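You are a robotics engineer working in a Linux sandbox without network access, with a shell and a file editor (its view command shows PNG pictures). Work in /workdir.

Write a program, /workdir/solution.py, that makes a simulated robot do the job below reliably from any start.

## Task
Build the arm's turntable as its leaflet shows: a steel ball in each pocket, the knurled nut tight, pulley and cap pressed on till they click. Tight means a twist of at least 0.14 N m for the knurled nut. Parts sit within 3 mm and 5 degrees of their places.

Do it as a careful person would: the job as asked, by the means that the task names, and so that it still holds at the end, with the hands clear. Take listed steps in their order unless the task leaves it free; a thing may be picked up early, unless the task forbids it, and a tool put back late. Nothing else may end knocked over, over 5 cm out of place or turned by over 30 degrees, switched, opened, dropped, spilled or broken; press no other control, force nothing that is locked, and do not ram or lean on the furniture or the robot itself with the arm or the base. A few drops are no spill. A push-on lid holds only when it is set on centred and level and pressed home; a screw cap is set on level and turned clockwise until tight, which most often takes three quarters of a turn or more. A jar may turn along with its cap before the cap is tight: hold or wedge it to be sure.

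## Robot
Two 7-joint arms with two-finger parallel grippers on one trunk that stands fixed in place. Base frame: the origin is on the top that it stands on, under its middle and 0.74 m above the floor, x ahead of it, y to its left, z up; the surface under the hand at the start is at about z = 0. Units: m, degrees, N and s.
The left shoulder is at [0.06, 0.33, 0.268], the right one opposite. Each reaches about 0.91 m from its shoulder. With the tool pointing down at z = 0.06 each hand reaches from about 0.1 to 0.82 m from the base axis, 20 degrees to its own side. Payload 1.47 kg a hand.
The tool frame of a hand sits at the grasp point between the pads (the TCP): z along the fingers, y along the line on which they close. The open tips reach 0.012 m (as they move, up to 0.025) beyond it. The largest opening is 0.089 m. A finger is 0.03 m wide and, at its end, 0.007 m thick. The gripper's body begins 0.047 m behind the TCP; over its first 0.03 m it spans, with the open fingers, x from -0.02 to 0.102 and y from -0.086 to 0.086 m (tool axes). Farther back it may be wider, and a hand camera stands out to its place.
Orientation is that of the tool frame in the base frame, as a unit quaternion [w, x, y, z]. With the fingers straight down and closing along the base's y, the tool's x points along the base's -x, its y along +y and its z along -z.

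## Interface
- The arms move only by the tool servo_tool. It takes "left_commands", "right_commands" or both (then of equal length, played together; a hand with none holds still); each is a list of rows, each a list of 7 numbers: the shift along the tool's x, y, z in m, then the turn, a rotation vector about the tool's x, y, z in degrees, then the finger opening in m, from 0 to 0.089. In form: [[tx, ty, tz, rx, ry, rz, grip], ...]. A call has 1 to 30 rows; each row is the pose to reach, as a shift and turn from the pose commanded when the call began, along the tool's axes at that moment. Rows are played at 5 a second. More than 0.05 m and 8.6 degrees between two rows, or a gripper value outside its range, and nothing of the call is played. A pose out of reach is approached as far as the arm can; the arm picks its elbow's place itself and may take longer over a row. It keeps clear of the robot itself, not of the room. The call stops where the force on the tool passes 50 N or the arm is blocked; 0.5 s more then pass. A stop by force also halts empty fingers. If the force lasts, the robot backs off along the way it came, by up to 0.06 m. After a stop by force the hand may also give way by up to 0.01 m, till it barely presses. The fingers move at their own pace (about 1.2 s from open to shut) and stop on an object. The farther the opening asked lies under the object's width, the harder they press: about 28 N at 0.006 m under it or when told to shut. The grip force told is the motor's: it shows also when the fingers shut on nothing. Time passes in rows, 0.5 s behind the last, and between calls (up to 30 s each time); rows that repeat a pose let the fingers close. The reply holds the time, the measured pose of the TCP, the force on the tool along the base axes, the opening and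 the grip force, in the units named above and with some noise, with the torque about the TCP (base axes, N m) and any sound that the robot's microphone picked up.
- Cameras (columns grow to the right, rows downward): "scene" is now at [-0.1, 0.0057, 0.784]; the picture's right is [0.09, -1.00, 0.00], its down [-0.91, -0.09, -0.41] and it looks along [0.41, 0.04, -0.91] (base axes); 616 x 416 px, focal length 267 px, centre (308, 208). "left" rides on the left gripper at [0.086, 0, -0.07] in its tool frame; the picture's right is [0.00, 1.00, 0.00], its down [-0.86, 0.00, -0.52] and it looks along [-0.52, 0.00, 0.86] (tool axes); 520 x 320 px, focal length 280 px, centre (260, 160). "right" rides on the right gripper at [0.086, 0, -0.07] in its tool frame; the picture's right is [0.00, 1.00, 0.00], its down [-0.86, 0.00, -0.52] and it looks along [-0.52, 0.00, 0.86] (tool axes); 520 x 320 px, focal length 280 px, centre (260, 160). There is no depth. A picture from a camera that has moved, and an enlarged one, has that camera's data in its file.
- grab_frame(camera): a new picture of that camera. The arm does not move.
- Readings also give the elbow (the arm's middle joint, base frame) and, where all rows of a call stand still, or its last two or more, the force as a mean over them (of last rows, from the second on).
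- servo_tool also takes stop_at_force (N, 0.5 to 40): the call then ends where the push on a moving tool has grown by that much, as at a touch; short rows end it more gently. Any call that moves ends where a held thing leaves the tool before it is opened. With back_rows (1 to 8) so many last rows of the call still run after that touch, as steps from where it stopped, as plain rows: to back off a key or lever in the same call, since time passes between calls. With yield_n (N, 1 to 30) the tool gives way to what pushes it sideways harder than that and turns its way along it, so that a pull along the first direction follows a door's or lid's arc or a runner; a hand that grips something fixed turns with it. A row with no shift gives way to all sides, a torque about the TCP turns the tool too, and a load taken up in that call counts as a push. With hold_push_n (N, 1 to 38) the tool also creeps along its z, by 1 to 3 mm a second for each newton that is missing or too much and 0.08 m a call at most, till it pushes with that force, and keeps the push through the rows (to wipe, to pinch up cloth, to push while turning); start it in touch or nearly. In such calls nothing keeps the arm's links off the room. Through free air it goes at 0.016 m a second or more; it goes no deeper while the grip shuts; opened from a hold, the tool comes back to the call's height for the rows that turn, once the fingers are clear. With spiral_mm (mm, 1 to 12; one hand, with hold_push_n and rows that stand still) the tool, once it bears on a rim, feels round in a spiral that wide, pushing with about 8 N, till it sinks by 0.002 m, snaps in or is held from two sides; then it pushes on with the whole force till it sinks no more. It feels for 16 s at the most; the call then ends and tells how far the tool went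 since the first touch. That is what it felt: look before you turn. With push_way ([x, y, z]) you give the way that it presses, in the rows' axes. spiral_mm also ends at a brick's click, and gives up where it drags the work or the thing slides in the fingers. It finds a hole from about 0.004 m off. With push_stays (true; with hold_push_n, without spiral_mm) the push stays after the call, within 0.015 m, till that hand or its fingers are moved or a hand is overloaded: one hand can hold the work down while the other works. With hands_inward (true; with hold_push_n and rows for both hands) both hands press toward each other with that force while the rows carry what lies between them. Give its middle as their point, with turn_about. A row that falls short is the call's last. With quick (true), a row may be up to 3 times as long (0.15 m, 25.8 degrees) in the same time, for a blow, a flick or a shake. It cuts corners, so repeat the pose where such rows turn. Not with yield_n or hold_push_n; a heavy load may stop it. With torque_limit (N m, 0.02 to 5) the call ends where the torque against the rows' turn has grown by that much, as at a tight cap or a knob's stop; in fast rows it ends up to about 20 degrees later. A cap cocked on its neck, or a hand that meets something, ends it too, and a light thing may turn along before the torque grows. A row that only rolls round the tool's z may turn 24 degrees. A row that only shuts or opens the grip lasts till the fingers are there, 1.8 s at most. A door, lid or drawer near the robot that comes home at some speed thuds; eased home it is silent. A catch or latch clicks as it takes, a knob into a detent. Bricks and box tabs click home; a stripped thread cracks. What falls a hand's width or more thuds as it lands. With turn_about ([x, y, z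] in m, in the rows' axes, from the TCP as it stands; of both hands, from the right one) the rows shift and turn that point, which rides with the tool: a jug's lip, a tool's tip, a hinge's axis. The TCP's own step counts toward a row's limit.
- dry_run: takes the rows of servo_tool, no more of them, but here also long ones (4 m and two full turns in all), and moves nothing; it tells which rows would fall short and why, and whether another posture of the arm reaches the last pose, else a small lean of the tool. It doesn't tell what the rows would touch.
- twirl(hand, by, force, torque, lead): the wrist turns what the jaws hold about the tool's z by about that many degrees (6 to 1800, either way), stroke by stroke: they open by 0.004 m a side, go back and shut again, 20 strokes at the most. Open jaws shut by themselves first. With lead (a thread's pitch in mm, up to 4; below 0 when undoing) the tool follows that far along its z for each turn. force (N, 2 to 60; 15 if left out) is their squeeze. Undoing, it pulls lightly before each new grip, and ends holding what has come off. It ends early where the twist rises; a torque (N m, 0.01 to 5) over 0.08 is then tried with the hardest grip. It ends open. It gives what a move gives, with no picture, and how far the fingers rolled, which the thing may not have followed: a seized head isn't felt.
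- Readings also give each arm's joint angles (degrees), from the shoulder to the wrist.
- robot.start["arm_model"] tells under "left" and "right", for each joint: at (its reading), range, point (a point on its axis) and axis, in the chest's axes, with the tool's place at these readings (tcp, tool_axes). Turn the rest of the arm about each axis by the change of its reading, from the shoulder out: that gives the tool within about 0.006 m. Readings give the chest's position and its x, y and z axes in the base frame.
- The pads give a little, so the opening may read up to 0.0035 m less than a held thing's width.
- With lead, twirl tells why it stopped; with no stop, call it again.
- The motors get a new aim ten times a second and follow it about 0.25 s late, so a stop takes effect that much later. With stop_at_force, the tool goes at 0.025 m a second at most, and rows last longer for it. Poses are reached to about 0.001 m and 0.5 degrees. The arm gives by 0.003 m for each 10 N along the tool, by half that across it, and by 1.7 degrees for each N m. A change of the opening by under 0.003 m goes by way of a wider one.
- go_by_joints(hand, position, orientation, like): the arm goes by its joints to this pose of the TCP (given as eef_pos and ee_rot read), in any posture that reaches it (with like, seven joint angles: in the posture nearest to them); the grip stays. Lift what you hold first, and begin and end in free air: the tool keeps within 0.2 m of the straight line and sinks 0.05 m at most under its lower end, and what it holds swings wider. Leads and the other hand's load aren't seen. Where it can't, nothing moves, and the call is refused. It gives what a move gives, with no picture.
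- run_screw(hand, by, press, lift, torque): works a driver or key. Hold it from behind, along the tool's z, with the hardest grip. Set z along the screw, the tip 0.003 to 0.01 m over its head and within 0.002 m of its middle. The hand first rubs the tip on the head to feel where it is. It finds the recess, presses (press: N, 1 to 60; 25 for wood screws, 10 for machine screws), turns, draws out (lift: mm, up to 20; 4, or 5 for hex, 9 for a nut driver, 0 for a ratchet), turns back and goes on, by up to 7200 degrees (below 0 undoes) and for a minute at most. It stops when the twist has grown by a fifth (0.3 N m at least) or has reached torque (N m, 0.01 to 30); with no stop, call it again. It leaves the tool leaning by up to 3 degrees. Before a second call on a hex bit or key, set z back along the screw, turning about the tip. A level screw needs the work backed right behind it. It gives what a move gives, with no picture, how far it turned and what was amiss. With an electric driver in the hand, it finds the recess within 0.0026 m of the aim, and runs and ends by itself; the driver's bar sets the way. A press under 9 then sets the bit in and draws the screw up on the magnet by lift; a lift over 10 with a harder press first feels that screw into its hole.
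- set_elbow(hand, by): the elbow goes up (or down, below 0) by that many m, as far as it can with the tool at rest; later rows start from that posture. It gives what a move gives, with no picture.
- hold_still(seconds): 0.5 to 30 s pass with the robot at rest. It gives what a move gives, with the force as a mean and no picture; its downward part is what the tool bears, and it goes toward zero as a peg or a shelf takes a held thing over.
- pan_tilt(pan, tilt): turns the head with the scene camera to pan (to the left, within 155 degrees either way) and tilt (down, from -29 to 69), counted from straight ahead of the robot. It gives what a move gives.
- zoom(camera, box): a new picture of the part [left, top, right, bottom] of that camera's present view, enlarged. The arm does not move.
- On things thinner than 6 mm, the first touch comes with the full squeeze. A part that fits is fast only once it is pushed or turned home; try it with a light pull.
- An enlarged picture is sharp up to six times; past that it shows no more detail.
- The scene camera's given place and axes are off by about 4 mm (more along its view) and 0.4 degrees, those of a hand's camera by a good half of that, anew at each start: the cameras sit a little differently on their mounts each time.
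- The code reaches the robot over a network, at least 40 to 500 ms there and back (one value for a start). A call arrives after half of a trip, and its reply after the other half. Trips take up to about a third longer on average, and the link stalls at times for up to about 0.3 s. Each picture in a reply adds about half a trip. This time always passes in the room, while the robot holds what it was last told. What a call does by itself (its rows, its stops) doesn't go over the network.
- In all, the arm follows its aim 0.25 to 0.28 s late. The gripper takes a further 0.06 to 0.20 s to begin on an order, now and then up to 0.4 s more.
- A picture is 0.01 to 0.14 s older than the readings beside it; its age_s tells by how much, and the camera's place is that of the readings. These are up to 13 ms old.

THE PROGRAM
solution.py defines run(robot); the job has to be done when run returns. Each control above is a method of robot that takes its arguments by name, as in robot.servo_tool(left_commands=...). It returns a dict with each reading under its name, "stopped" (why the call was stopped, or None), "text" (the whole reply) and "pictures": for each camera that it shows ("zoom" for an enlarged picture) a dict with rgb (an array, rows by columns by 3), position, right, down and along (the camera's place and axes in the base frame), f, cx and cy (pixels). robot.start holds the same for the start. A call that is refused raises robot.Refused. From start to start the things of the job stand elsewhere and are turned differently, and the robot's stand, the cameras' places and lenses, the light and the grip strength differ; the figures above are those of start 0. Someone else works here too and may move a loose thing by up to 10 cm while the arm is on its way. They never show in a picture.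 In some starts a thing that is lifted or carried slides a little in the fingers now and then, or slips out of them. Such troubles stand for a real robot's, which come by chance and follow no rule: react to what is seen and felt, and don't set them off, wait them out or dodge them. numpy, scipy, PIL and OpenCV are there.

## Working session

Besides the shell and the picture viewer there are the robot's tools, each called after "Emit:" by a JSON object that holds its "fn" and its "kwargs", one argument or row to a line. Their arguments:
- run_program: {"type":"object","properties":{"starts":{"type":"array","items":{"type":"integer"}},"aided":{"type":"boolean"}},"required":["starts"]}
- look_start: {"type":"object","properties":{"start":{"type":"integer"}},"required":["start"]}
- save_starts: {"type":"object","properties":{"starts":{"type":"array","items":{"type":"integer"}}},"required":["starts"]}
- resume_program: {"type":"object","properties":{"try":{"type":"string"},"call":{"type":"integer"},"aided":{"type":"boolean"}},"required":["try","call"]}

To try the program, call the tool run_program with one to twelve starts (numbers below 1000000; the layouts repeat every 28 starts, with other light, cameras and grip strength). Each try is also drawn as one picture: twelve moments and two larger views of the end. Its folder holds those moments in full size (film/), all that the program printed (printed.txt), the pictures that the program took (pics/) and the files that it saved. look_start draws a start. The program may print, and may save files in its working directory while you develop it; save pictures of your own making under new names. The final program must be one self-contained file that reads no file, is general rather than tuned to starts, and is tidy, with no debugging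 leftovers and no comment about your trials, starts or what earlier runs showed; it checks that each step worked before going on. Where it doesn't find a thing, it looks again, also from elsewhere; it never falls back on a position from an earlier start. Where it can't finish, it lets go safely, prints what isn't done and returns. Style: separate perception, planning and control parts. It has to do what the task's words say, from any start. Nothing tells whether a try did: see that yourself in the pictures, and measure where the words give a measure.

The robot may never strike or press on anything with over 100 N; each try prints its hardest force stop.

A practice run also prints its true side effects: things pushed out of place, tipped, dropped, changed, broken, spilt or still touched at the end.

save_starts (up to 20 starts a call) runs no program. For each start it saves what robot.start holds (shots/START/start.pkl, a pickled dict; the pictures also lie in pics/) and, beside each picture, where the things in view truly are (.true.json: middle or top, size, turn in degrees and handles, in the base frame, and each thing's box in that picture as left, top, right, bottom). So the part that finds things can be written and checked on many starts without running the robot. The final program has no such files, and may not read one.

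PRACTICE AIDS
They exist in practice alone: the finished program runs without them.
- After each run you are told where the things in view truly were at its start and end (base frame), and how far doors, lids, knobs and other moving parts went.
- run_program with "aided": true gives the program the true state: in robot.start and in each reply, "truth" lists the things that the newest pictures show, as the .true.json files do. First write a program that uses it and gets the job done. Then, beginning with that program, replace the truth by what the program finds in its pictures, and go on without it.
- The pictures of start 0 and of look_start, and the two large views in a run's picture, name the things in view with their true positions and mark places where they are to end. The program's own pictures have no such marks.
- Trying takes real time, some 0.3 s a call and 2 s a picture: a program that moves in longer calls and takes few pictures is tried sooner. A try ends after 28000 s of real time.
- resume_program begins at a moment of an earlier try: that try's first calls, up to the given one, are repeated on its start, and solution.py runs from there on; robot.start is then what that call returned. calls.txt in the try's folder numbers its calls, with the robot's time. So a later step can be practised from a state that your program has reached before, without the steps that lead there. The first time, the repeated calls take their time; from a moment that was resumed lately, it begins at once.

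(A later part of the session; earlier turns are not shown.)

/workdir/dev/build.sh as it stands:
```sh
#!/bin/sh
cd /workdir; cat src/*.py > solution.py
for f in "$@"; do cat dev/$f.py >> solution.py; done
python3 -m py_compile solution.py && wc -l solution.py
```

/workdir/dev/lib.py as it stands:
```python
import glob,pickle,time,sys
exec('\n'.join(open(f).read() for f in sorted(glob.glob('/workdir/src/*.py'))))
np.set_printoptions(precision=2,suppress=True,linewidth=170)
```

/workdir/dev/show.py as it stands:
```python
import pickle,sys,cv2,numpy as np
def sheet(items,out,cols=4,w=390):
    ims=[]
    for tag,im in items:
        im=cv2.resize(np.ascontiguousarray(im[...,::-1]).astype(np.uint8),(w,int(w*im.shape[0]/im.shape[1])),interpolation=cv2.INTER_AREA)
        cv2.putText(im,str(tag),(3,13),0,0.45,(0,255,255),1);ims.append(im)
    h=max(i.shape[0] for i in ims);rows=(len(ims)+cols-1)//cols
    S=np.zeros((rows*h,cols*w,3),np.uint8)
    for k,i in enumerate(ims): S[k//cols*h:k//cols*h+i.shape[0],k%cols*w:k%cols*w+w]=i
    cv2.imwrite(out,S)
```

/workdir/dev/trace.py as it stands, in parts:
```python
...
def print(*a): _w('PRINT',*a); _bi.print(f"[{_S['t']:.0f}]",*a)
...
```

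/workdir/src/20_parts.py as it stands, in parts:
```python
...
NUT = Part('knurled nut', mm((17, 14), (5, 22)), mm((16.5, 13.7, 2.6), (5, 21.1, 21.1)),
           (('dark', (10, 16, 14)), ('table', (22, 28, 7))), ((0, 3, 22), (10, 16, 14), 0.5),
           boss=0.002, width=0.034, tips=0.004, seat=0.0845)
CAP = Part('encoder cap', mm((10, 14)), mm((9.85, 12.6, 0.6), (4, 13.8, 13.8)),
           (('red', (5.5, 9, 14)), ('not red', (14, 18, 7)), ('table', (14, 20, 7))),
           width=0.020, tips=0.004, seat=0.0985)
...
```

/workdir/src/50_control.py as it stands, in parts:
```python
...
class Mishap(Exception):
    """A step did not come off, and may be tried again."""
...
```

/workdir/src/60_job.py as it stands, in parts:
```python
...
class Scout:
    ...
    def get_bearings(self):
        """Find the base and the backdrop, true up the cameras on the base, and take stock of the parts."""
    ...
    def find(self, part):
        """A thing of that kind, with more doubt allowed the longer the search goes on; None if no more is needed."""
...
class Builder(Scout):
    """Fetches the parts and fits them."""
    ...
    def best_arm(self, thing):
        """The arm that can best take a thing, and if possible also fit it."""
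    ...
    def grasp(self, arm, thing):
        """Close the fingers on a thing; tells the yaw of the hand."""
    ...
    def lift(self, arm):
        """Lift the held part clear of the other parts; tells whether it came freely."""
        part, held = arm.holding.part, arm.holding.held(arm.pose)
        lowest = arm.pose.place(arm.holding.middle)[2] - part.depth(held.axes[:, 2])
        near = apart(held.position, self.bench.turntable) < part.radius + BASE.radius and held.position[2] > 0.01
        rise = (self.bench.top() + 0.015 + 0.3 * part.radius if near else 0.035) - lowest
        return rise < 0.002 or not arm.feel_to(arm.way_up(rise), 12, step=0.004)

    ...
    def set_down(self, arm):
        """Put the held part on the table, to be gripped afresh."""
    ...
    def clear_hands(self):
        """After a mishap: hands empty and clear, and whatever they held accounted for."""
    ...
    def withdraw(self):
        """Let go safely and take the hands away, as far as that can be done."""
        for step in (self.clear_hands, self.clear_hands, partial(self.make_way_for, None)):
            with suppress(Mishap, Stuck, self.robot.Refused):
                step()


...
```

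View /workdir/runs/033_start15/film.png

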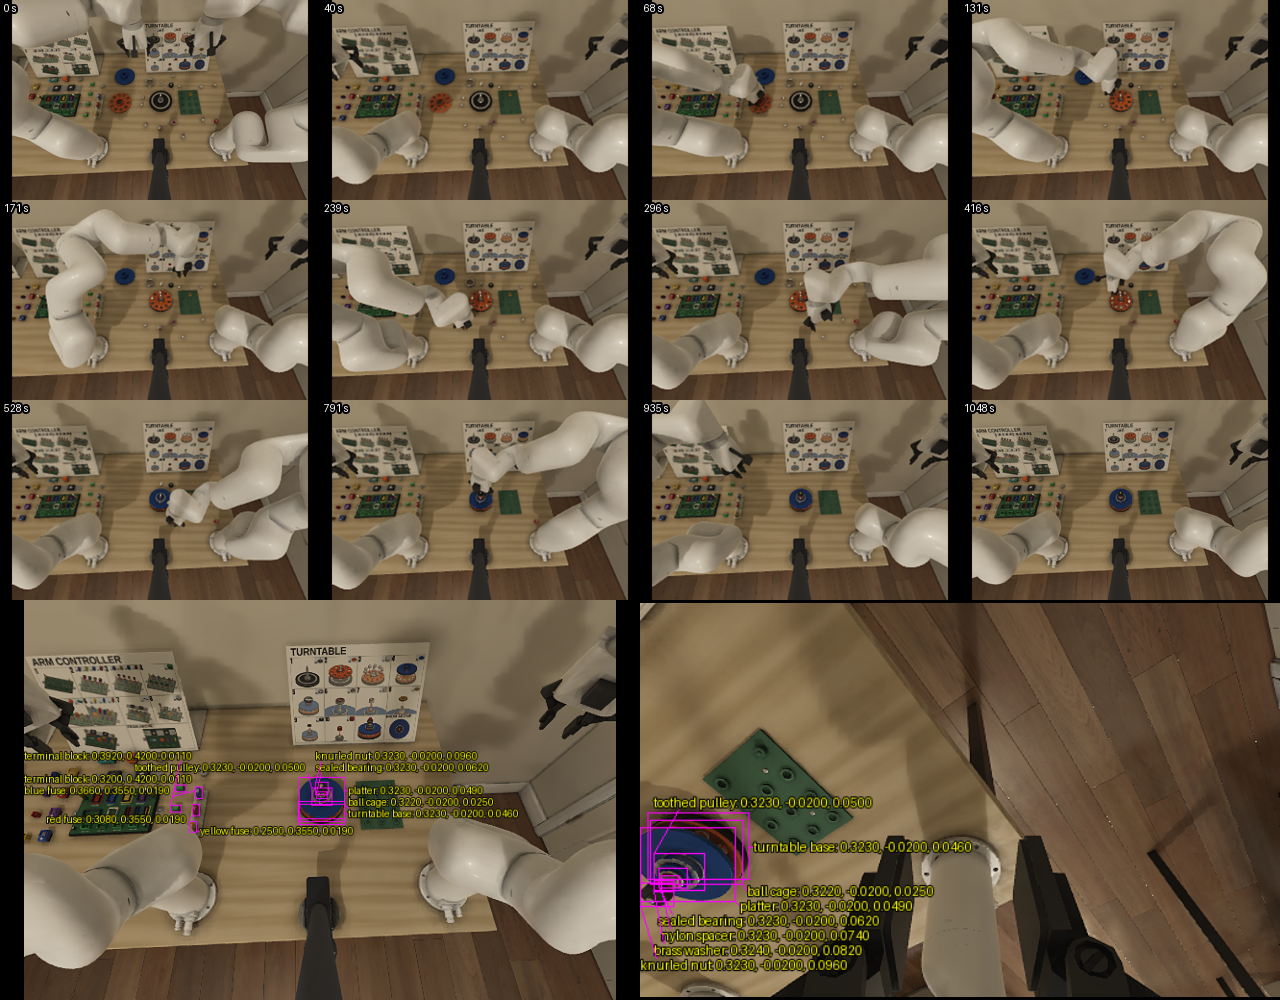

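View /workdir/runs/033_start16/film.png

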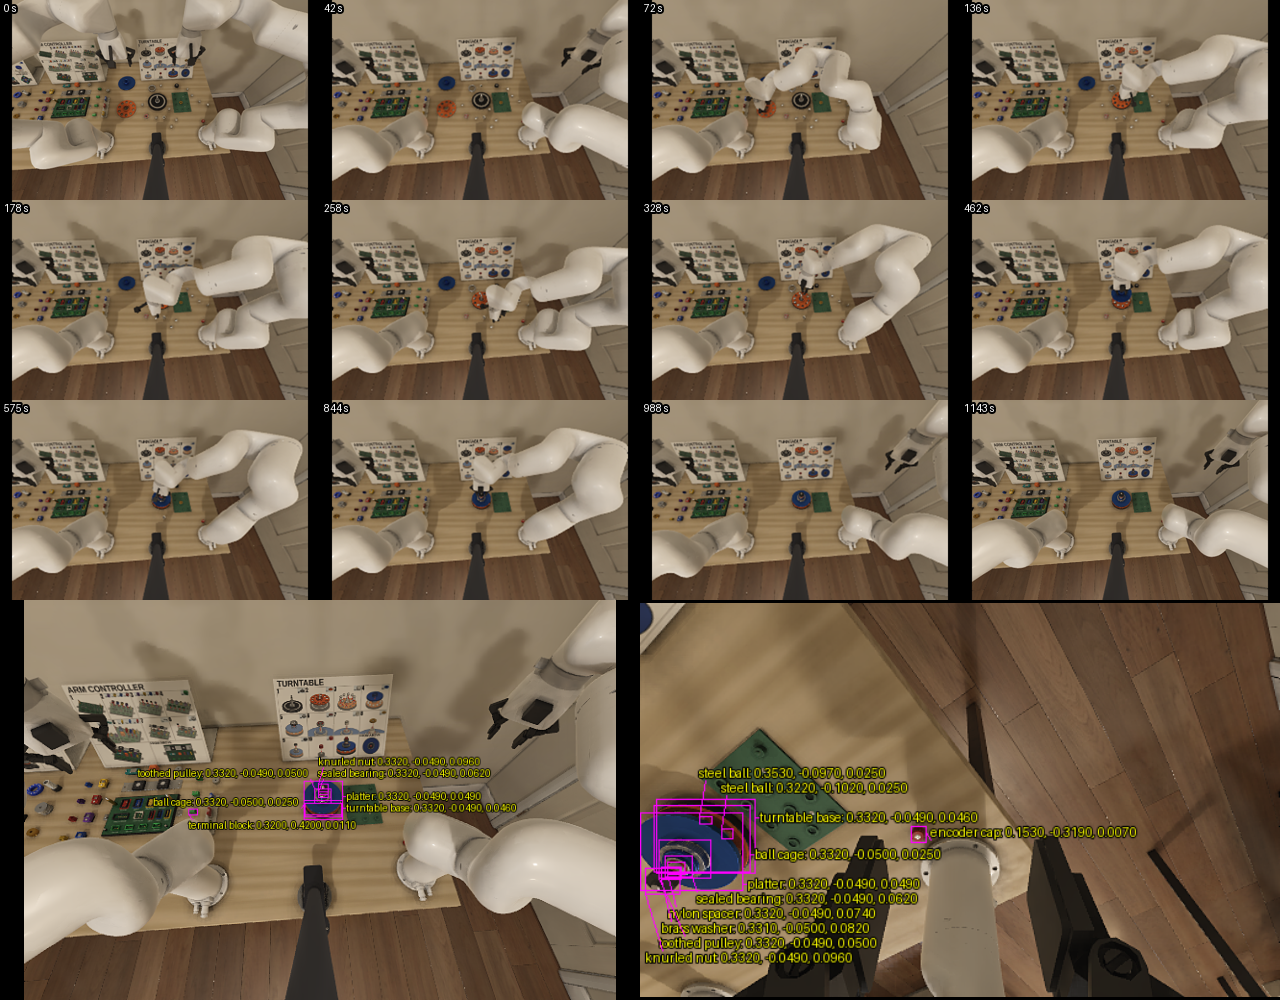

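View /workdir/runs/033_start20/film.png

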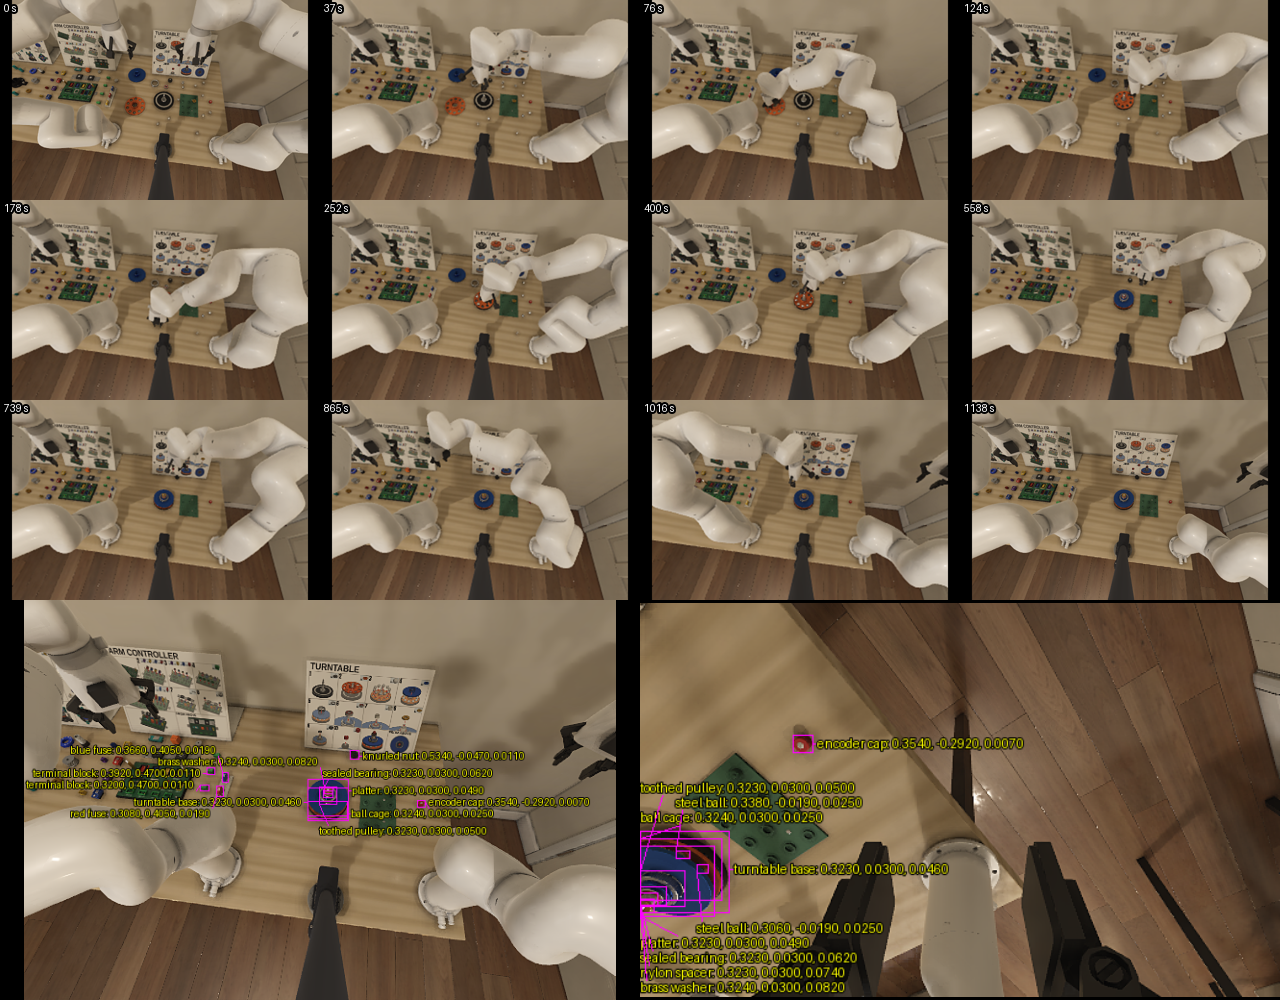

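```bash
cd /workdir && cat dev/trace.py dev/tr.sh dev/log.py dev/ed.py; ls dev; ls runs/032_start177; tail -5 runs/033_start15/calls.txt | cut -c1-200
```

```text
# ======== dev tracer (not part of the final program)
import pickle as _pk, time as _time, traceback as _tb, builtins as _bi, zlib as _zl
_LOG=open('trace.txt','w',buffering=1); _PICS=[]; _FITS=[]; _S=dict(t=0,n=0,truth=[],calls=0)
_NAMES={'base':'turntable base','bearing':'sealed bearing','spacer':'nylon spacer','washer':'brass washer','pulley':'toothed pulley'}
def _r(a,k=1000,n=1): return np.round(np.asarray(a,float)*k,n).tolist()
def _w(*a): _bi.print(f"[{_S['t']:.0f}s c{_S['calls']}]",*a,file=_LOG)
def print(*a): _w('PRINT',*a); _bi.print(f"[{_S['t']:.0f}]",*a)
def _truth(part,foot):
    T=[t for t in _S['truth'] if t['name']==_NAMES.get(part.name,part.name)]
    if not T: return ''
    t=min(T,key=lambda t:apart(t['centre'],foot))
    return f"err{_r(foot-at_height(t['centre'],t['foot_top_z'][0]))} z{t['foot_top_z'][0]} tilt{t['tilt']}"
class _Robot:
    def __init__(s,r): s._r=r; s.start=r.start; s.Refused=r.Refused
    def __getattr__(s,name):
        def f(**kw):
            _S['calls']+=1
            try: r=getattr(s._r,name)(**kw)
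            except s.Refused as e: _w('REFUSED',name,e,kw if name=='go_by_joints' else '',_S.get('q')); raise
            _S['t']=r.get('t',_S['t'])
            if r.get('pictures') and name in('zoom','grab_frame'):
                p=dict(list(r['pictures'].values())[0]); p['shape']=p['rgb'].shape; p['rgb']=cv2.imencode('.png',np.ascontiguousarray(p['rgb'],np.uint8))[1].tobytes()
                _S['truth']=r.get('truth',[]); _PICS.append(dict(cam=kw['camera'],pic=p,truth=_S['truth'],t=_S['t'])); _w('  pic',len(_PICS)-1,kw)
            elif name=='dry_run':
                if 'fall short' in r['text']: _w('  dry',r['text'][:260].replace('\n',' '))
            else:
                h=kw.get('hand') or ('left' if 'left_commands' in kw else 'right'); rows=kw.get(h+'_commands',[])
                w,x,y,z=r[h+'_ee_rot']; yp=yaw_and_pitch(Rotation.from_quat([x,y,z,w]).as_matrix())
                _S['q']={k:r[k+'_joint angles'] for k in('left','right')}
                known=('t:','left_','right_','chest','head','left joints allow','right joints allow')
                extra=' '.join(l for l in r['text'].split('\n') if not l.startswith(known))
                _w(' ',name[:5],h[0],len(rows),{k:v for k,v in kw.items() if not k.endswith('commands') and k not in('position','orientation','like','hand','push_way')} or '',_r(r[h+'_eef_pos']),_r(yp,1,0),'F',r[h+'_ft_force'],'o',_r(r[h+'_opening']),r[h+'_gripper_force'],extra[:300])
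            return r
        return f
_fit=fit
def fit(view,part,pose,reach):
    p,s=_fit(view,part,pose,reach)
    if _S.get('quiet'): return p,s
    _w('  fit',part.name,'at',_r(p.position),'shift',_r(pose.local(p.position))[:2],'support',round(s,2),_truth(part,p.position))
    _FITS.append(dict(pic=len(_PICS)-1,part=part.name,pose=(p.position,p.axes),guess=pose.position,reach=reach,view=(view.pose.position,view.pose.axes),support=s,wood=_S.get('wood'),clear=np.packbits(view.clear>0.5)))
    return p,s
def _quiet(name,show):
    g=globals()[name]
    def f(*a):
        _S['quiet']=1
        try: r=g(*a)
        finally: _S['quiet']=0
        show(r,*a); return r
    globals()[name]=f
def _mark(views,**k):
    for p,v in zip(_PICS[-len(views):],views): p.update(view=(v.pose.position,v.pose.axes),wood=_S.get('wood'),clear=np.packbits(v.clear>0.5),**k)
_quiet('fit_at_any_distance',lambda r,v,P,p:(_w('  fit*',_r(r[0].position),round(r[1],2)),_mark([v])))
_quiet('height_on_spindle',lambda r,V,P,c:_w('  on spindle',r,_truth(P,c)))
_quiet('detect_at_any_height',lambda r,V,c,P:_w('  stray',[(_r(t.foot,n=0),round(t.score,2)) for t in r if P is not BALL or t.foot[2]>0.019][:4],_truth(P,r[0].foot if r else c)))
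_quiet('tray_studs',lambda r,v,c,h:r and _w('  studs',[(t.part.name[5],*_r(t.foot[:2],n=0)) for t in r]))
_rec=Bench.recognise
def _rc(s,V,P,place,half):
    _mark(V); r=_rec(s,V,P,place,half); T=[t for p in _PICS[-len(V):] for t in p['truth'] if t['name']==_NAMES.get(P.name,P.name)]
    _PICS[-1]['rec']=dict(n=len(V),part=P.name,place=place,half=half,turntable=s.turntable,mounted=[q.name for q in s.mounted],found=r and (r.foot,r.axis,r.score))
    _w('  RECOGNISE',P.name,len(V),'pics to',len(_PICS)-1,half,r and (_r(r.middle,n=0),'tilt',round(tilt_of(r.axis)),'score',round(r.score,2),'stray' if r.stray else ''),'TRUE',T and (_r(T[0]['centre'],n=0),T[0]['tilt'])); return r
Bench.recognise=_rc
_look=Arm.look
def _lk(s,*a):
    v=_look(s,*a); _mark([v]); _PICS[-1]['wood']=s.wood; return v
Arm.look=_lk
_cm=colour_maps
def colour_maps(rgb,wood): _S['wood']=wood; return _cm(rgb,wood)
_detect=detect
def detect(view,centre,half,parts,**k):
    F=_detect(view,centre,half,parts,**k); _w('  detect',[(t.part.name.split()[-1],*_r(t.foot[:2],n=0),round(t.score,2)) for t in F])
    _PICS[-1].update(view=(view.pose.position,view.pose.axes),wood=_S.get('wood'),centre=centre,half=half,clear=np.packbits(view.clear>0.5)); return F
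_cal=calibrate
def calibrate(v,f):
    e,foot,m=_cal(v,f); _w('  calibrate',_r(e.position),_r(np.degrees(to_rotvec(e.axes)),1,2),_r(foot),round(m,2),_truth(BASE,foot)); return e,foot,m
_tri=triangulate
def triangulate(p,s,g):
    f=_tri(p,s,g); _w('  triangulate',_r(f),_truth(p,f)); return f
def _wrap(cls,name,after=None):
    g=getattr(cls,name)
    def f(s,*a,**k):
        if not after: _w(name,*[getattr(x,'side',None) or getattr(getattr(x,'part',x),'name','') for x in a])
        r=g(s,*a,**k)
        if after: _w('  '+name,after(s,r,*a))
        return r
    setattr(cls,name,f)
for _n in 'calibrate survey look_round look_for_stray look_over grasp set_down fit_ball bring_over_spindle clear_hands put_right seat_part check_balls'.split():
    if hasattr(Builder,_n): _wrap(Builder,_n)
_wrap(Builder,'plan_grasp',lambda s,c,arm,t:(arm.side,_r(t.foot),c and (int(c.yaw),round(float(c.grip.pitch)),round(tilt_of(c.grip.lean)),_r(c.grip.middle),round(float(c.cost),2),round(float(c.crowding),2))))
_wrap(Builder,'inspect_grip',lambda s,g,arm:(g and _r(g.middle),'was',_r(arm.holding.middle)))
_wrap(Builder,'count_balls',lambda s,g,v:(round(float(np.degrees(s.bench.pockets[0])),1),''.join(('?' if not k else 'o' if f else '.') for f,k in zip(s.bench.filled,g))))
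_run=run
def run(robot):
    t0=_time.time()
    try: _run(_Robot(robot))
    except Exception: _w(_tb.format_exc()); _bi.print(_tb.format_exc()[-700:])
    finally: import resource; _w('real',_time.time()-t0,'cpu',_time.process_time(),'MB',resource.getrusage(0).ru_maxrss/1e3); _pk.dump(dict(pics=_PICS,fits=_FITS),open('log.pkl','wb'))
#!/bin/sh
# tr.sh run from to : trace between sim times
awk -v a=$2 -v b=$3 '{t=substr($1,2)+0; if(t>=a&&t<=b) print}' $(ls -d /workdir/runs/$1)/trace.txt | grep -v '\] park' | sed 's/stopped in row \([0-9]*\) ([a-z]* hand): the force on the tool changed by as much as w.*/TOUCH row \1/; s/, /,/g; s/\.0\b//g' | cut -c1-${4:-190}
import sys; sys.path.insert(0,'dev')
from lib import *
from show import sheet
PARTS={P.name:P for P in (BASE,)+ORDER}
_N={'base':'turntable base','bearing':'sealed bearing','spacer':'nylon spacer','washer':'brass washer','pulley':'toothed pulley'}
class Log:
    def __init__(s,run):
        s.run=sorted(glob.glob(f'/workdir/runs/{run}*'),key=len)[0]; d=pickle.load(open(s.run+'/log.pkl','rb')); s.pics,s.fits=d['pics'],d['fits']
    def pic(s,i):
        p=dict(s.pics[i]['pic']); p['rgb']=cv2.imdecode(np.frombuffer(p['rgb'],np.uint8),1); return p
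    def view(s,i):
        f=next((f for f in s.fits if f['pic']==i),None) or s.pics[i]
        p=s.pic(i); v=View(p,f['wood'] if f.get('wood') is not None else commonest_chroma(p['rgb']))
        if 'view' in f: v.pose=Pose(*f['view']); v.clear=np.unpackbits(f['clear'])[:v.clear.size].reshape(v.clear.shape).astype(np.float32)
        return v
    def truth(s,i,part,near):
        T=[t for t in s.pics[i]['truth'] if t['name']==_N.get(part.name,part.name)]
        if not T: return None
        t=min(T,key=lambda t:apart(t['centre'],near)); return at_height(t['centre'],t['foot_top_z'][0])
    def draw(s,i,k=2):
        v=s.view(i); im=(v.rgb*(0.75+0.25*v.clear[...,None])).astype(np.uint8); im=cv2.resize(im,None,fx=k,fy=k,interpolation=cv2.INTER_CUBIC)
        for f in s.fits:
            if f['pic']==i:
                for p in (Outline(v,PARTS[f['part']],Pose(*f['pose']),0.002).pixels[::2]+0.5)*k-0.5: cv2.circle(im,(int(p[0]*16),int(p[1]*16)),28,(0,255,0),-1,cv2.LINE_AA,4)
        return im
if __name__=='__main__':
    items=[]
    cols=int(sys.argv[1])
    for a in sys.argv[2:]:
        if ':' in a: L=Log(a[:-1]); continue
        items.append((a,L.draw(int(a))))
    sheet(items,'m.png',cols=cols,w=min(780,1500//cols))
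def sub(path,a,b,n=1):
    s=open(path).read(); assert s.count(a)>=1,(path,a); assert n!=1 or s.count(a)==1,(path,a,s.count(a)); open(path,'w').write(s.replace(a,b))
def between(path,a,b,new):
    s=open(path).read(); i=s.index(a); j=s.index(b,i) if b else len(s); open(path,'w').write(s[:i]+new+s[j:])
H,G,P,V,N,C,J=['/workdir/src/'+f for f in ('00_head.py','10_geometry.py','20_parts.py','30_perception.py','40_planning.py','50_control.py','60_job.py')]
a1.py
a2.py
a3.py
a4.py
a5.py
a6.py
a7.py
build.sh
cal0.npy
cases.py
corner.py
data.py
drop.py
e.py
e1.py
e2.py
e3.py
e4.py
e5.py
e6.py
e_cap.py
e_loc.py
e_pk.py
e_rec.py
e_rec2.py
e_rec3.py
e_stud.py
e_stud2.py
e_w.py
ed.py
fit0.py
ins.sh
kin.py
lib.py
log.py
m.png
m0.py
m1.py
m2.py
m3.py
m4.py
m5.py
m6.py
m7.py
m8.py
m9.py
mk.sh
pk_data.py
recs.py
refused.sh
rg_data.py
show.py
src_025
src_027
t_back.py
t_cls.py
t_det.py
t_det2.py
t_edges.py
t_edges2.py
t_fit.py
t_fp.py
t_held.py
t_loc.py
t_nt.py
t_pale.py
t_pk.py
t_pk2.py
t_pk3.py
t_pk4.py
t_pl.py
t_plan.py
t_rad.py
t_rec.py
t_refit.py
t_rg.py
t_rg2.py
t_rg3.py
t_rg4.py
t_rg5.py
t_rg6.py
t_rg7.py
t_right.py
t_seat.py
t_terms.py
t_tray.py
t_wg.py
tr.sh
trace.py
tumble.py
unused.py
wash.py
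xlib.py
calls.txt
film.png
log.pkl
printed.txt
solution.py
trace.txt
525 1036.5 s go_by_joints
526 1036.6 s zoom
527 1043.0 s servo_tool
528 1044.2 s servo_tool
529 1047.6 s go_by_joints
```

```bash
cd /workdir && cp -r src dev/src_033 && cat > dev/only.py <<'EOF'


# ======== dev: fetch some parts only (no assembly)
_ONLY=(CAP,NUT)
def _fetch(s,part):
    thing=s.find(part)
    arm=s.best_arm(thing)
    s.grasp(arm,thing)
    if not s.lift(arm): raise Mishap('it did not come up with the hand')
    s.set_down(arm)
    _DONE.append(part); print('fetched',part.name)
_DONE=[]
def _run(robot):
    b=Builder(robot); b.get_bearings(); _w('front',_r(b.bench.front[35:85],n=0))
    for part in _ONLY:
        trouble=False
        try:
            for _ in range(8):
                try:
                    if trouble: b.clear_hands()
                    _fetch(b,part); break
                except Mishap as m: print(part.name,m); trouble=True
        except Stuck as e: print('STUCK',e)
    b.withdraw()
EOF
dev/build.sh trace only; ls -la runs/032_*/log.pkl runs/008_*/log.pkl | awk '{print $5,$9}'; cat dev/lib.py; cat dev/drop.py; nproc
```

```text
2227 solution.py
8904684 runs/008_start1/log.pkl
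8904597 runs/008_start10/log.pkl
8904608 runs/008_start11/log.pkl
8904724 runs/008_start3/log.pkl
8904576 runs/008_start4/log.pkl
8904507 runs/008_start6/log.pkl
8904684 runs/008_start9/log.pkl
25825593 runs/032_start169/log.pkl
32034691 runs/032_start171/log.pkl
25541075 runs/032_start176/log.pkl
31833457 runs/032_start177/log.pkl
34073965 runs/032_start178/log.pkl
30213738 runs/032_start180/log.pkl
30312215 runs/032_start181/log.pkl
29215729 runs/032_start201/log.pkl
import glob,pickle,time,sys
exec('\n'.join(open(f).read() for f in sorted(glob.glob('/workdir/src/*.py'))))
np.set_printoptions(precision=2,suppress=True,linewidth=170)


# ======== dev: inject drops on the way to the turntable to practise recovery
_D=dict(todo={},rng=None,bench=None)
_binit=Bench.__init__
SEED=0
CHANCE={'ball cage':0.15,'steel ball':0.4,'platter':0.15,'pulley':0.3,'bearing':0.3,'spacer':0.4,'washer':0.3,'knurled nut':0.5,'encoder cap':0.7}
def _bi2(s,m):
    _binit(s,m); _D['bench']=s; r=_D['rng']=np.random.default_rng(int(abs(m[0]*1e6+m[1]*1e7))+SEED)
    _D['todo']={k:r.random()<p for k,p in CHANCE.items()}; _w('PLAN',[k for k in CHANCE if _D['todo'][k]])
Bench.__init__=_bi2
_move=Arm.move
def _mv(s,*poses,step=0.035):
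    b,rng=_D['bench'],_D['rng']
    if s.holding and _D['todo'].get(s.holding.part.name):
        P=s.holding.part; aims=s.rows(poses,step); d=np.array([apart(s.holding.held(a).position,b.turntable) for a in aims])
        if d[-1]<(0.07 if P is BALL else 0.01) and len(aims)>4 and d[0]>0.08 and (P is not BALL or rng.random()<0.3):
            want=rng.uniform(0,0.13); k=int(np.argmax(d<=max(want,d[-1]+1e-6)))
            _D['todo'][P.name]=False
            s.play(aims[:max(k-2,1)]); rest=(aims+aims[-1:]*6)[max(k-2,1):][:6]
            s.grip_order=min(P.width+0.012,WIDEST); s.play(rest); s.look(b.turntable+0.04*UP,0.3)
            T=[t for t in _S['truth'] if t['name']==_NAMES.get(P.name,P.name)]
            _w('DROP',P.name,round(want*1000),[(_r(np.array(t['centre'])-b.turntable,n=0),t['tilt']) for t in T if P is not BALL or abs(apart(t['centre'],b.turntable)-0.052)>0.003 and apart(t['centre'],b.turntable)<0.2])
            raise Mishap('DROP')
    _move(s,*poses,step=step)
Arm.move=_mv
2
```

Emit:
{"fn": "run_program", "kwargs": {
  "starts": [15,16,20],
  "aided": true
}}

```text
start 15: the program ran to its end; ended at 140 s after 94 calls; force stops 0; side effects: none; picture: runs/034_start15/film.png
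truly, at the start (base frame, m): turntable base middle [0.323, -0.02, 0.046], turned -90.0 degrees; ball cage middle [0.327, 0.228, 0.009], turned 155.0 degrees; steel ball middle [0.1, -0.131, 0.01], turned 156.0 degrees; steel ball middle [0.303, 0.095, 0.01], turned 24.0 degrees; steel ball middle [0.191, -0.255, 0.01], turned 11.0 degrees; steel ball middle [0.173, 0.071, 0.01], turned -12.0 degrees; steel ball middle [0.51, -0.114, 0.01], turned -77.0 degrees; steel ball middle [0.154, -0.006, 0.01], turned -10.0 degrees; steel ball middle [0.415, -0.284, 0.01], turned -102.0 degrees; steel ball middle [0.424, -0.145, 0.01], turned 105.0 degrees; steel ball middle [0.424, -0.375, 0.01], turned 140.0 degrees; steel ball middle [0.351, 0.087, 0.01], turned -17.0 degrees; platter middle [0.528, 0.215, 0.014], turned 128.0 degrees; sealed bearing middle [0.184, -0.088, 0.005], turned -172.0 degrees; nylon spacer middle [0.452, -0.032, 0.007], turned -36.0 degrees; brass washer middle [0.361, -0.209, 0.007], turned -106.0 degrees
truly, at the end (base frame, m): turntable base middle [0.323, -0.02, 0.046], turned -90.0 degrees; ball cage middle [0.327, 0.228, 0.009], turned 155.0 degrees; steel ball middle [0.1, -0.131, 0.01], turned 156.0 degrees; steel ball middle [0.303, 0.095, 0.01], turned 24.0 degrees; steel ball middle [0.191, -0.255, 0.01], turned 11.0 degrees; steel ball middle [0.173, 0.071, 0.01], turned -12.0 degrees; steel ball middle [0.51, -0.114, 0.01], turned -77.0 degrees; steel ball middle [0.154, -0.006, 0.01], turned -10.0 degrees; steel ball middle [0.415, -0.284, 0.01], turned -102.0 degrees; steel ball middle [0.424, -0.145, 0.01], turned 105.0 degrees; steel ball middle [0.424, -0.375, 0.01], turned 140.0 degrees; steel ball middle [0.351,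 0.087, 0.01], turned -17.0 degrees; platter middle [0.528, 0.215, 0.014], turned 128.0 degrees; sealed bearing middle [0.184, -0.088, 0.005], turned -172.0 degrees; nylon spacer middle [0.452, -0.032, 0.007], turned -36.0 degrees; brass washer middle [0.361, -0.209, 0.007], turned -106.0 degrees
[102] fetched encoder cap
[130] fetched knurled nut

start 16: the program ran to its end; ended at 244 s after 201 calls; force stops 0; side effects: none; picture: runs/034_start16/film.png
truly, at the start (base frame, m): turntable base middle [0.323, -0.02, 0.046], turned -90.0 degrees; ball cage middle [0.285, 0.205, 0.009], turned 2.0 degrees; steel ball middle [0.303, -0.328, 0.01], turned -115.0 degrees; steel ball middle [0.465, -0.056, 0.01], turned -139.0 degrees; steel ball middle [0.306, 0.09, 0.01], turned 92.0 degrees; steel ball middle [0.419, -0.26, 0.01], turned -29.0 degrees; steel ball middle [0.358, -0.285, 0.01], turned -92.0 degrees; platter middle [0.514, 0.216, 0.014], turned -77.0 degrees; sealed bearing middle [0.216, 0.063, 0.005], turned 82.0 degrees; brass washer middle [0.304, -0.191, 0.009], turned -62.0 degrees; toothed pulley middle [0.446, 0.015, 0.007], turned 164.0 degrees; knurled nut middle [0.456, -0.181, 0.011], turned -145.0 degrees; encoder cap middle [0.153, -0.319, 0.007], turned 7.0 degrees; turntable leaflet middle [0.626, -0.111, 0.133], turned -90.0 degrees; blue fuse middle [0.366, 0.355, 0.019], turned -90.0 degrees; red fuse middle [0.308, 0.355, 0.019], turned -90.0 degrees
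truly, at the end (base frame, m): turntable base middle [0.323, -0.02, 0.046], turned -90.0 degrees; ball cage middle [0.285, 0.205, 0.009], turned 2.0 degrees; steel ball middle [0.303, -0.328, 0.01], turned -115.0 degrees; steel ball middle [0.129, -0.101, 0.01], turned 88.0 degrees; steel ball middle [0.465, -0.056, 0.01], turned -139.0 degrees; steel ball middle [0.306, 0.09, 0.01], turned 92.0 degrees; steel ball middle [0.419, -0.26, 0.01], turned -29.0 degrees; steel ball middle [0.198, -0.004, 0.01], turned -118.0 degrees; steel ball middle [0.259, -0.101, 0.01], turned -149.0 degrees; steel ball middle [0.358, -0.285, 0.01], turned -92.0 degrees; steel ball middle [0.173, -0.139, 0.01], turned -84.0 degrees; steel ball middle [0.273, -0.382, 0.01], turned 138.0 degrees; platter middle [0.514, 0.216, 0.014], turned -77.0 degrees; sealed bearing middle [0.216, 0.063, 0.005], turned 82.0 degrees; nylon spacer middle [0.199, -0.058, 0.007], turned 171.0 degrees; brass washer middle [0.304, -0.191, 0.009], turned -62.0 degrees
[78] encoder cap the hand cannot come down on it that way
[105] encoder cap the fingers met something on the way down
[124] encoder cap the hand cannot come down on it that way
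[139] encoder cap the hand cannot come down on it that way
[147] encoder cap the hand cannot come down on it that way
[161] encoder cap the hand cannot come down on it that way
[169] encoder cap the hand cannot come down on it that way
[200] encoder cap the hand cannot come down on it that way
[236] fetched knurled nut

start 20: the program ran to its end; ended at 122 s after 79 calls; force stops 0; side effects: none; picture: runs/034_start20/film.png
truly, at the start (base frame, m): turntable base middle [0.323, 0.03, 0.046], turned -90.0 degrees; ball cage middle [0.261, 0.219, 0.009], turned -65.0 degrees; steel ball middle [0.271, -0.283, 0.01], turned 12.0 degrees; steel ball middle [0.342, -0.071, 0.01], turned 98.0 degrees; steel ball middle [0.452, -0.098, 0.01], turned 71.0 degrees; steel ball middle [0.245, -0.238, 0.01], turned 176.0 degrees; steel ball middle [0.151, 0.049, 0.01], turned -174.0 degrees; steel ball middle [0.475, -0.189, 0.01], turned -124.0 degrees; steel ball middle [0.123, -0.196, 0.01], turned 24.0 degrees; steel ball middle [0.511, -0.251, 0.01], turned -64.0 degrees; steel ball middle [0.397, -0.241, 0.01], turned 105.0 degrees; platter middle [0.524, 0.262, 0.014], turned -80.0 degrees; sealed bearing middle [0.441, 0.025, 0.005], turned 136.0 degrees; nylon spacer middle [0.494, -0.096, 0.007], turned 142.0 degrees; brass washer middle [0.346, -0.18, 0.009], turned -81.0 degrees; toothed pulley middle [0.461, 0.112, 0.007], turned -53.0 degrees
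truly, at the end (base frame, m): turntable base middle [0.323, 0.03, 0.046], turned -90.0 degrees; ball cage middle [0.261, 0.219, 0.009], turned -65.0 degrees; steel ball middle [0.271, -0.283, 0.01], turned 12.0 degrees; steel ball middle [0.342, -0.071, 0.01], turned 98.0 degrees; steel ball middle [0.197, -0.017, 0.01], turned -175.0 degrees; steel ball middle [0.452, -0.098, 0.01], turned 71.0 degrees; steel ball middle [0.245, -0.238, 0.01], turned 176.0 degrees; steel ball middle [0.151, 0.049, 0.01], turned -174.0 degrees; steel ball middle [0.475, -0.189, 0.01], turned -124.0 degrees; steel ball middle [0.123, -0.196, 0.01], turned 24.0 degrees; steel ball middle [0.511, -0.251, 0.01], turned -64.0 degrees; steel ball middle [0.397, -0.241, 0.01], turned 105.0 degrees; platter middle [0.524, 0.262, 0.014], turned -80.0 degrees; sealed bearing middle [0.441, 0.025, 0.005], turned 136.0 degrees; nylon spacer middle [0.494, -0.096, 0.007], turned 142.0 degrees; brass washer middle [0.346, -0.18, 0.009], turned -81.0 degrees
[84] fetched encoder cap
[113] fetched knurled nut
```

```bash
cd /workdir && dev/tr.sh 034_start15 60 105 230 | grep -vE 'go_by| pic |studs' | tail -32; echo; dev/tr.sh 034_start16 60 150 330 | grep -vE 'go_by| pic |studs|detect|survey' | tail -72
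```

```text
[61s c44]   plan_grasp ('left',[179.5,-329.1,0],(180,0,0,[0,0,22.3],6.84,0.35))
[61s c44]   plan_grasp ('right',[179.5,-329.1,0],(180,30,0,[7,0,23.5],3.5,0.06))
[61s c44] grasp right encoder cap
[61s c44]   plan_grasp ('right',[179.5,-329.1,0],(180,30,0,[7,0,23.5],3.5,0.06))
[73s c48]   servo r 1  [240.1,-329.5,126.2] [180,30] F [-0.1,0.2,-0.2] o 30.5 0 
[73s c49]   detect [('cap',187,-329,0.81),('ball',201,-274,0.57)]
[73s c49]   fit encoder cap at [186.4,-328,0] shift [-0.6,0.6] support 0.25 
[73s c49]   plan_grasp ('right',[187,-328.6,0],(180,30,0,[7,0,23.5],2.7,0.06))
[75s c50]   servo r 3  [211.7,-329.3,65] [180,30] F [0.1,0.1,0.3] o 30.5 0 
[75s c51]   fit encoder cap at [181.2,-328.3,0] shift [-5.8,0.2] support 1.05 
[75s c51]   plan_grasp ('right',[181.2,-328.3,0],(180,30,0,[7,0,23.5],2.79,0.06))
[76s c52]   servo r 2  [205.3,-328.5,64.9] [180,30] F [-0.8,-0.7,0] o 30.5 0 
[76s c53]   fit encoder cap at [180.5,-328.3,0] shift [-0.7,0] support 1.08 
[81s c55]   servo r 21 {'stop_at_force': 3} [184.3,-327.7,30.3] [180,30] F [-0.7,0.6,0.9] o 30.5 0.1 
[83s c56]   servo r 1  [184.3,-327.7,30.3] [180,30] F [0,-0.5,-0.2] o 19.6 25.8 
[83s c57]   fit encoder cap at [180.7,-328.1,0] shift [-0.8,-0.1] support 0.67 
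[83s c57]   inspect_grip ([8.4,-0.1,23.6],'was',[7.8,-0,24])
[86s c59]   servo r 9 {'stop_at_force': 12} [184.8,-327.1,65.1] [180,30] F [0,-0.7,0.4] o 19.6 25.9 
[86s c59] set_down right
[86s c60]   plan_grasp ('left',[525,-45.6,0],(0,0,0,[0,0,22.3],0.63,0.05))
[86s c60]   plan_grasp ('right',[525,-45.6,0],(0,0,0,[0,0,22.3],0.65,0.05))
[93s c62]   servo r 30  [460.1,-92.5,88.4] [-44,30] F [0.3,0.2,0] o 19.6 25.8 
[95s c63]   servo r 9  [519.2,-45.1,63.6] [-15,30] F [1.4,0.4,-0.5] o 19.6 26.4 
[100s c64]   servo r 19 {'stop_at_force': 3} [520.3,-43.2,30.3] [-15,30] F [0,-0.1,-0.5] o 19.6 25.7 TOUCH row 19
[100s c65]   servo r 1  [520.5,-44.3,30.3] [-15,30] F [-0.3,0.8,0] o 26.9 0 
[102s c66]   servo r 4  [520,-45.5,80.9] [-15,30] F [0.3,-0.4,-0.1] o 26.9 0.1 
[102s c66] PRINT fetched encoder cap
[102s c66]   plan_grasp ('left',[436.5,-95.1,0],(60,0,0,[0,0,17.7],0.33,0))
[102s c66]   plan_grasp ('right',[436.5,-95.1,0],(345,0,0,[0,0,17.7],0.28,0))
[102s c66] grasp right knurled nut
[102s c66]   plan_grasp ('right',[436.5,-95.1,0],(345,0,0,[0,0,17.7],0.28,0))
[104s c68]   servo r 3  [519.6,-45.3,133.7] [-15,30] F [-0.6,0.2,0.4] o 26.9 0.1 

[78s c54]   fit encoder cap at [153.4,-318.6,0] shift [0.6,0.2] support 1.12 err[0.4,0.4,0] z0 tilt0
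[78s c55]   dry right hand would fall short: row 1 (row 1: the arm would meet the robot's body; short by 0.022 m and 0 degrees; another posture of the arm reaches the last pose)
[78s c55] PRINT encoder cap the hand cannot come down on it that way
[78s c55] clear_hands
[79s c56]   servo r 1  [176.6,-311.8,66.2] [-165,30] F [-0.3,0.2,0.2] o 36.9 0 
[81s c58]   servo r 3  [201.4,-304.3,110.6] [-165,30] F [-0.2,0,-0.4] o 36.9 0.1 
[82s c60]   servo r 2  [201.4,-303.9,135.3] [-165,30] F [-0.4,-0.2,-0.5] o 36.9 0.1 
[84s c67] look_round  
[94s c69]   plan_grasp ('left',[151.9,-319.1,0],(195,30,0,[7,0,23.5],11.59,0.54))
[94s c69]   plan_grasp ('right',[151.9,-319.1,0],(195,30,0,[7,0,23.5],7.03,0.54))
[94s c69] grasp right encoder cap
[94s c69]   plan_grasp ('right',[151.9,-319.1,0],(195,30,0,[7,0,23.5],7.03,0.54))
[99s c71]   servo r 1  [210.8,-303.4,126.5] [-165,30] F [-0.5,-0.3,0.4] o 29.7 0.1 
[99s c72]   fit encoder cap at [152.8,-318.8,0] shift [-7.6,-2.2] support 0.82 err[-0.2,0.2,0] z0 tilt0
[99s c72]   plan_grasp ('right',[152.8,-318.8,0],(195,30,0,[7,0,23.5],6.34,0.36))
[101s c73]   servo r 3  [180,-310.8,66.1] [-165,30] F [0.3,-0.4,0.2] o 29.7 0.1 
[101s c74]   fit encoder cap at [153.3,-318.7,0] shift [0.5,0.1] support 1.12 err[0.3,0.3,0] z0 tilt0
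[105s c76]   servo r 21 {'stop_at_force': 3} [168.9,-314.9,49.8] [-165,30] F [0.6,-0.7,0.4] o 29.7 0 right hand out of reach,approached as far as the arm can: row 12 (row 12: the arm would meet the robot's body; short by 0.004 m and 0 degrees)
[105s c76] PRINT encoder cap the fingers met something on the way down
[105s c76] clear_hands
[106s c77]   servo r 1  [168.9,-314.8,49.8] [-165,30] F [-0.2,0.1,-0.5] o 36.9 0.1 
[107s c79]   servo r 3  [193.7,-308.3,92.1] [-165,30] F [-0.2,-0.3,-0.1] o 36.9 0.1 
[107s c79] look_over encoder cap 
[108s c81]   servo r 3  [193.5,-307.4,134.9] [-165,30] F [-0.4,0.5,0.2] o 36.9 0 
[114s c91]   RECOGNISE encoder cap 5 pics to 43 0.04 ([152,-319,7],'tilt',0,'score',1.41,'') TRUE ([153,-319,7],0)
[114s c91]   plan_grasp ('left',[152.5,-318.8,0],(195,30,0,[7,0,23.5],13.15,0.39))
[114s c91]   plan_grasp ('right',[152.5,-318.8,0],(195,30,0,[7,0,23.5],8.51,0.39))
[114s c91] grasp right encoder cap
[114s c91]   plan_grasp ('right',[152.5,-318.8,0],(195,30,0,[7,0,23.5],8.51,0.39))
[122s c93]   servo r 1  [211.6,-303.7,127] [-165,30] F [0,-0.2,0.7] o 29.5 0 
[122s c94]   fit encoder cap at [153,-318.5,0] shift [-7,-2.2] support 0.84 err[-0,0.5,0] z0 tilt0
[122s c94]   plan_grasp ('right',[153,-318.5,0],(195,30,0,[7,0,23.5],8.32,0.36))
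[124s c95]   servo r 3  [177.3,-311.7,65.8] [-165,30] F [0.2,0.5,-0.2] o 29.5 0 
[124s c96]   fit encoder cap at [153.2,-318.9,0] shift [0.2,-0.4] support 1.14 err[0.2,0.1,0] z0 tilt0
[124s c97]   dry right hand would fall short: row 1 (row 1: the arm would meet the robot's body; short by 0.021 m and 0 degrees; another posture of the arm reaches the last pose)
[124s c97] PRINT encoder cap the hand cannot come down on it that way
[124s c97] clear_hands
[125s c98]   servo r 1  [177.3,-311.8,65.8] [-165,30] F [0.6,-0.4,-0.9] o 36.6 0 
[126s c100]   servo r 3  [201.6,-304.3,109.5] [-165,30] F [-0.3,-0.1,-0.1] o 36.6 0 
[126s c100]   plan_grasp ('left',[153.2,-318.9,0],(180,21,0,[7,0,22.6],14.67,0.52))
[126s c100]   plan_grasp ('right',[153.2,-318.9,0],(195,30,0,[7,0,23.5],10.3,0.36))
[126s c100] grasp left encoder cap
[128s c102]   servo r 2  [202.5,-303.3,134.8] [-165,30] F [0.7,-0.1,0] o 36.6 0.1 
[130s c103]   plan_grasp ('left',[153.2,-318.9,0],(180,21,0,[7,0,22.6],14.67,0.52))
[137s c106]   servo l 1  [193.7,-318.6,132.2] [180,21] F [-0.9,-0.4,0] o 29.6 0.1 
[137s c107]   fit encoder cap at [152.7,-318.6,0] shift [0,0.8] support 0.71 err[-0.3,0.4,0] z0 tilt0
[137s c107]   plan_grasp ('left',[152.7,-318.6,0],(180,21,0,[7,0,22.6],14.75,0.64))
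[139s c108]   servo l 4  [169.8,-318.5,67] [180,21] F [-0.4,-1.2,-0.4] o 29.6 0 
[139s c109]   fit encoder cap at [153.2,-318.7,0] shift [0.5,-0.1] support 1.14 err[0.2,0.3,0] z0 tilt0
[139s c110]   dry left hand would fall short: row 1 (row 1: the arm would meet the robot's body; short by 0.033 m and 0 degrees; no clear posture reaches the last pose from here)
[139s c110] PRINT encoder cap the hand cannot come down on it that way
[139s c110] clear_hands
[140s c111]   servo l 1  [169.7,-318.4,66.7] [180,21] F [0.2,0.6,0.1] o 36.5 0.1 
[142s c113]   servo l 3  [187.5,-318.4,114.2] [180,21] F [-0.4,-0.4,0.3] o 36.5 0.1 
[142s c113]   plan_grasp ('left',[153.2,-318.7,0],(180,21,0,[7,0,22.6],16.32,0.53))
[142s c113]   plan_grasp ('right',[153.2,-318.7,0],(195,30,0,[7,0,23.5],12.42,0.36))
[142s c113] grasp left encoder cap
[142s c113]   plan_grasp ('left',[153.2,-318.7,0],(180,21,0,[7,0,22.6],16.32,0.53))
[143s c115]   servo l 2  [186.8,-318.9,135.2] [180,21] F [-1.2,-0.6,0.3] o 36.5 0.1 
[145s c117]   servo l 1  [194.5,-318.4,133.2] [180,21] F [-0.6,0,0.5] o 29.7 0.1 
[145s c118]   fit encoder cap at [152.7,-318.8,0] shift [0,0.4] support 0.69 err[-0.3,0.2,0] z0 tilt0
[145s c118]   plan_grasp ('left',[152.7,-318.8,0],(180,21,0,[7,0,22.6],16.77,0.65))
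[147s c119]   servo l 4  [168.2,-318.1,65.7] [180,21] F [-0.2,0.6,0.1] o 29.7 0.1 
[147s c120]   fit encoder cap at [153,-318.9,0] shift [0.3,-0.1] support 1.13 err[0,0.1,0] z0 tilt0
[147s c121]   dry left hand would fall short: row 1 (row 1: the arm would meet the robot's body; short by 0.036 m and 0 degrees; no clear posture reaches the last pose from here)
[147s c121] PRINT encoder cap the hand cannot come down on it that way
[147s c121] clear_hands
[148s c122]   servo l 1  [168.4,-318.1,65.6] [180,21] F [0,-0.1,-0.8] o 36.4 0 
[149s c124]   servo l 3  [185.5,-316.6,113] [180,21] F [0.2,0.3,-0.7] o 36.4 0 
[149s c124]   plan_grasp ('left',[153,-318.9,0],(180,21,0,[7,0,22.6],18.43,0.56))
[149s c124]   plan_grasp ('right',[153,-318.9,0],(195,30,0,[7,0,23.5],14.44,0.36))
[149s c124] grasp right encoder cap
```

```bash
cd /workdir && dev/tr.sh 034_start20 55 115 400 | grep -E 'front|plan_grasp|fit|grasp'; sed -n '395,430p' runs/033_start15/calls.txt | tr '\n' ';'
```

```text
[56s c38]   fit encoder cap at [353.8,-292.1,0] shift [-0.2,0.2] support 0.8 
[56s c38]   plan_grasp ('right',[353.8,-292.1,0],(120,0,0,[0,0,22.3],0.12,0))
[60s c41]   fit encoder cap at [353.9,-292.6,0] shift [0.1,-0.5] support 1.18 err[-0.1,-0.6,0] z0 tilt0
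[66s c45]   fit encoder cap at [353.9,-292.7,0.2] shift [-0.2,-0.1] support 1.17 err[-0.1,-0.7,0.2] z0 tilt0
[69s c48]   plan_grasp ('left',[400,204.7,0],(105,0,0,[0,0,22.3],0.27,0))
[69s c48]   plan_grasp ('right',[400,204.7,0],(225,0,0,[0,0,22.3],0.37,0))
[84s c53]   plan_grasp ('left',[499.5,2.2,0],(30,0,0,[0,0,17.7],0.5,0))
[84s c53]   plan_grasp ('right',[499.5,2.2,0],(45,0,0,[0,0,17.7],0.99,0.39))
[84s c53] grasp right knurled nut
[84s c53]   plan_grasp ('right',[499.5,2.2,0],(45,0,0,[0,0,17.7],0.99,0.39))
[89s c58]   fit knurled nut at [500.8,1.1,0] shift [0.8,0.4] support 0.81 err[-0.2,0.1,0] z0 tilt0
[89s c58]   plan_grasp ('right',[500.8,1.1,0],(45,0,0,[0,0,17.7],0.84,0.42))
[91s c60]   fit knurled nut at [501,0.7,0] shift [0.2,-0.4] support 1.19 err[-0,-0.3,0] z0 tilt0
[98s c64]   fit knurled nut at [501,1.3,-0.4] shift [0.1,-0] support 1.1 err[-0,-0.7,-0.4] z0 tilt0
[101s c67]   plan_grasp ('left',[425,-145.3,0],(60,0,0,[0,0,17.7],0.35,0))
[101s c67]   plan_grasp ('right',[425,-145.3,0],(75,0,0,[0,0,17.7],0.22,0))
395 846.2 s zoom;396 846.5 s zoom;397 846.9 s zoom;398 847.1 s zoom;399 847.4 s zoom;400 850.6 s go_by_joints;401 852.1 s go_by_joints;402 853.8 s go_by_joints;403 853.9 s zoom;404 859.4 s go_by_joints;405 860.9 s go_by_joints;406 864.0 s go_by_joints;407 865.1 s servo_tool;408 865.2 s zoom;409 867.5 s servo_tool;410 867.6 s zoom;411 868.7 s servo_tool;412 868.8 s dry_run;413 870.0 s servo_tool;414 870.3 s dry_run;415 871.3 s servo_tool;416 873.9 s go_by_joints;417 875.5 s go_by_joints;418 877.0 s go_by_joints;419 877.1 s zoom;420 880.3 s go_by_joints;421 882.8 s go_by_joints;422 882.8 s zoom;423 883.1 s zoom;424 883.4 s zoom;425 883.8 s zoom;426 884.1 s zoom;427 884.4 s zoom;428 886.7 s go_by_joints;429 886.7 s zoom;430 889.8 s go_by_joints;
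```

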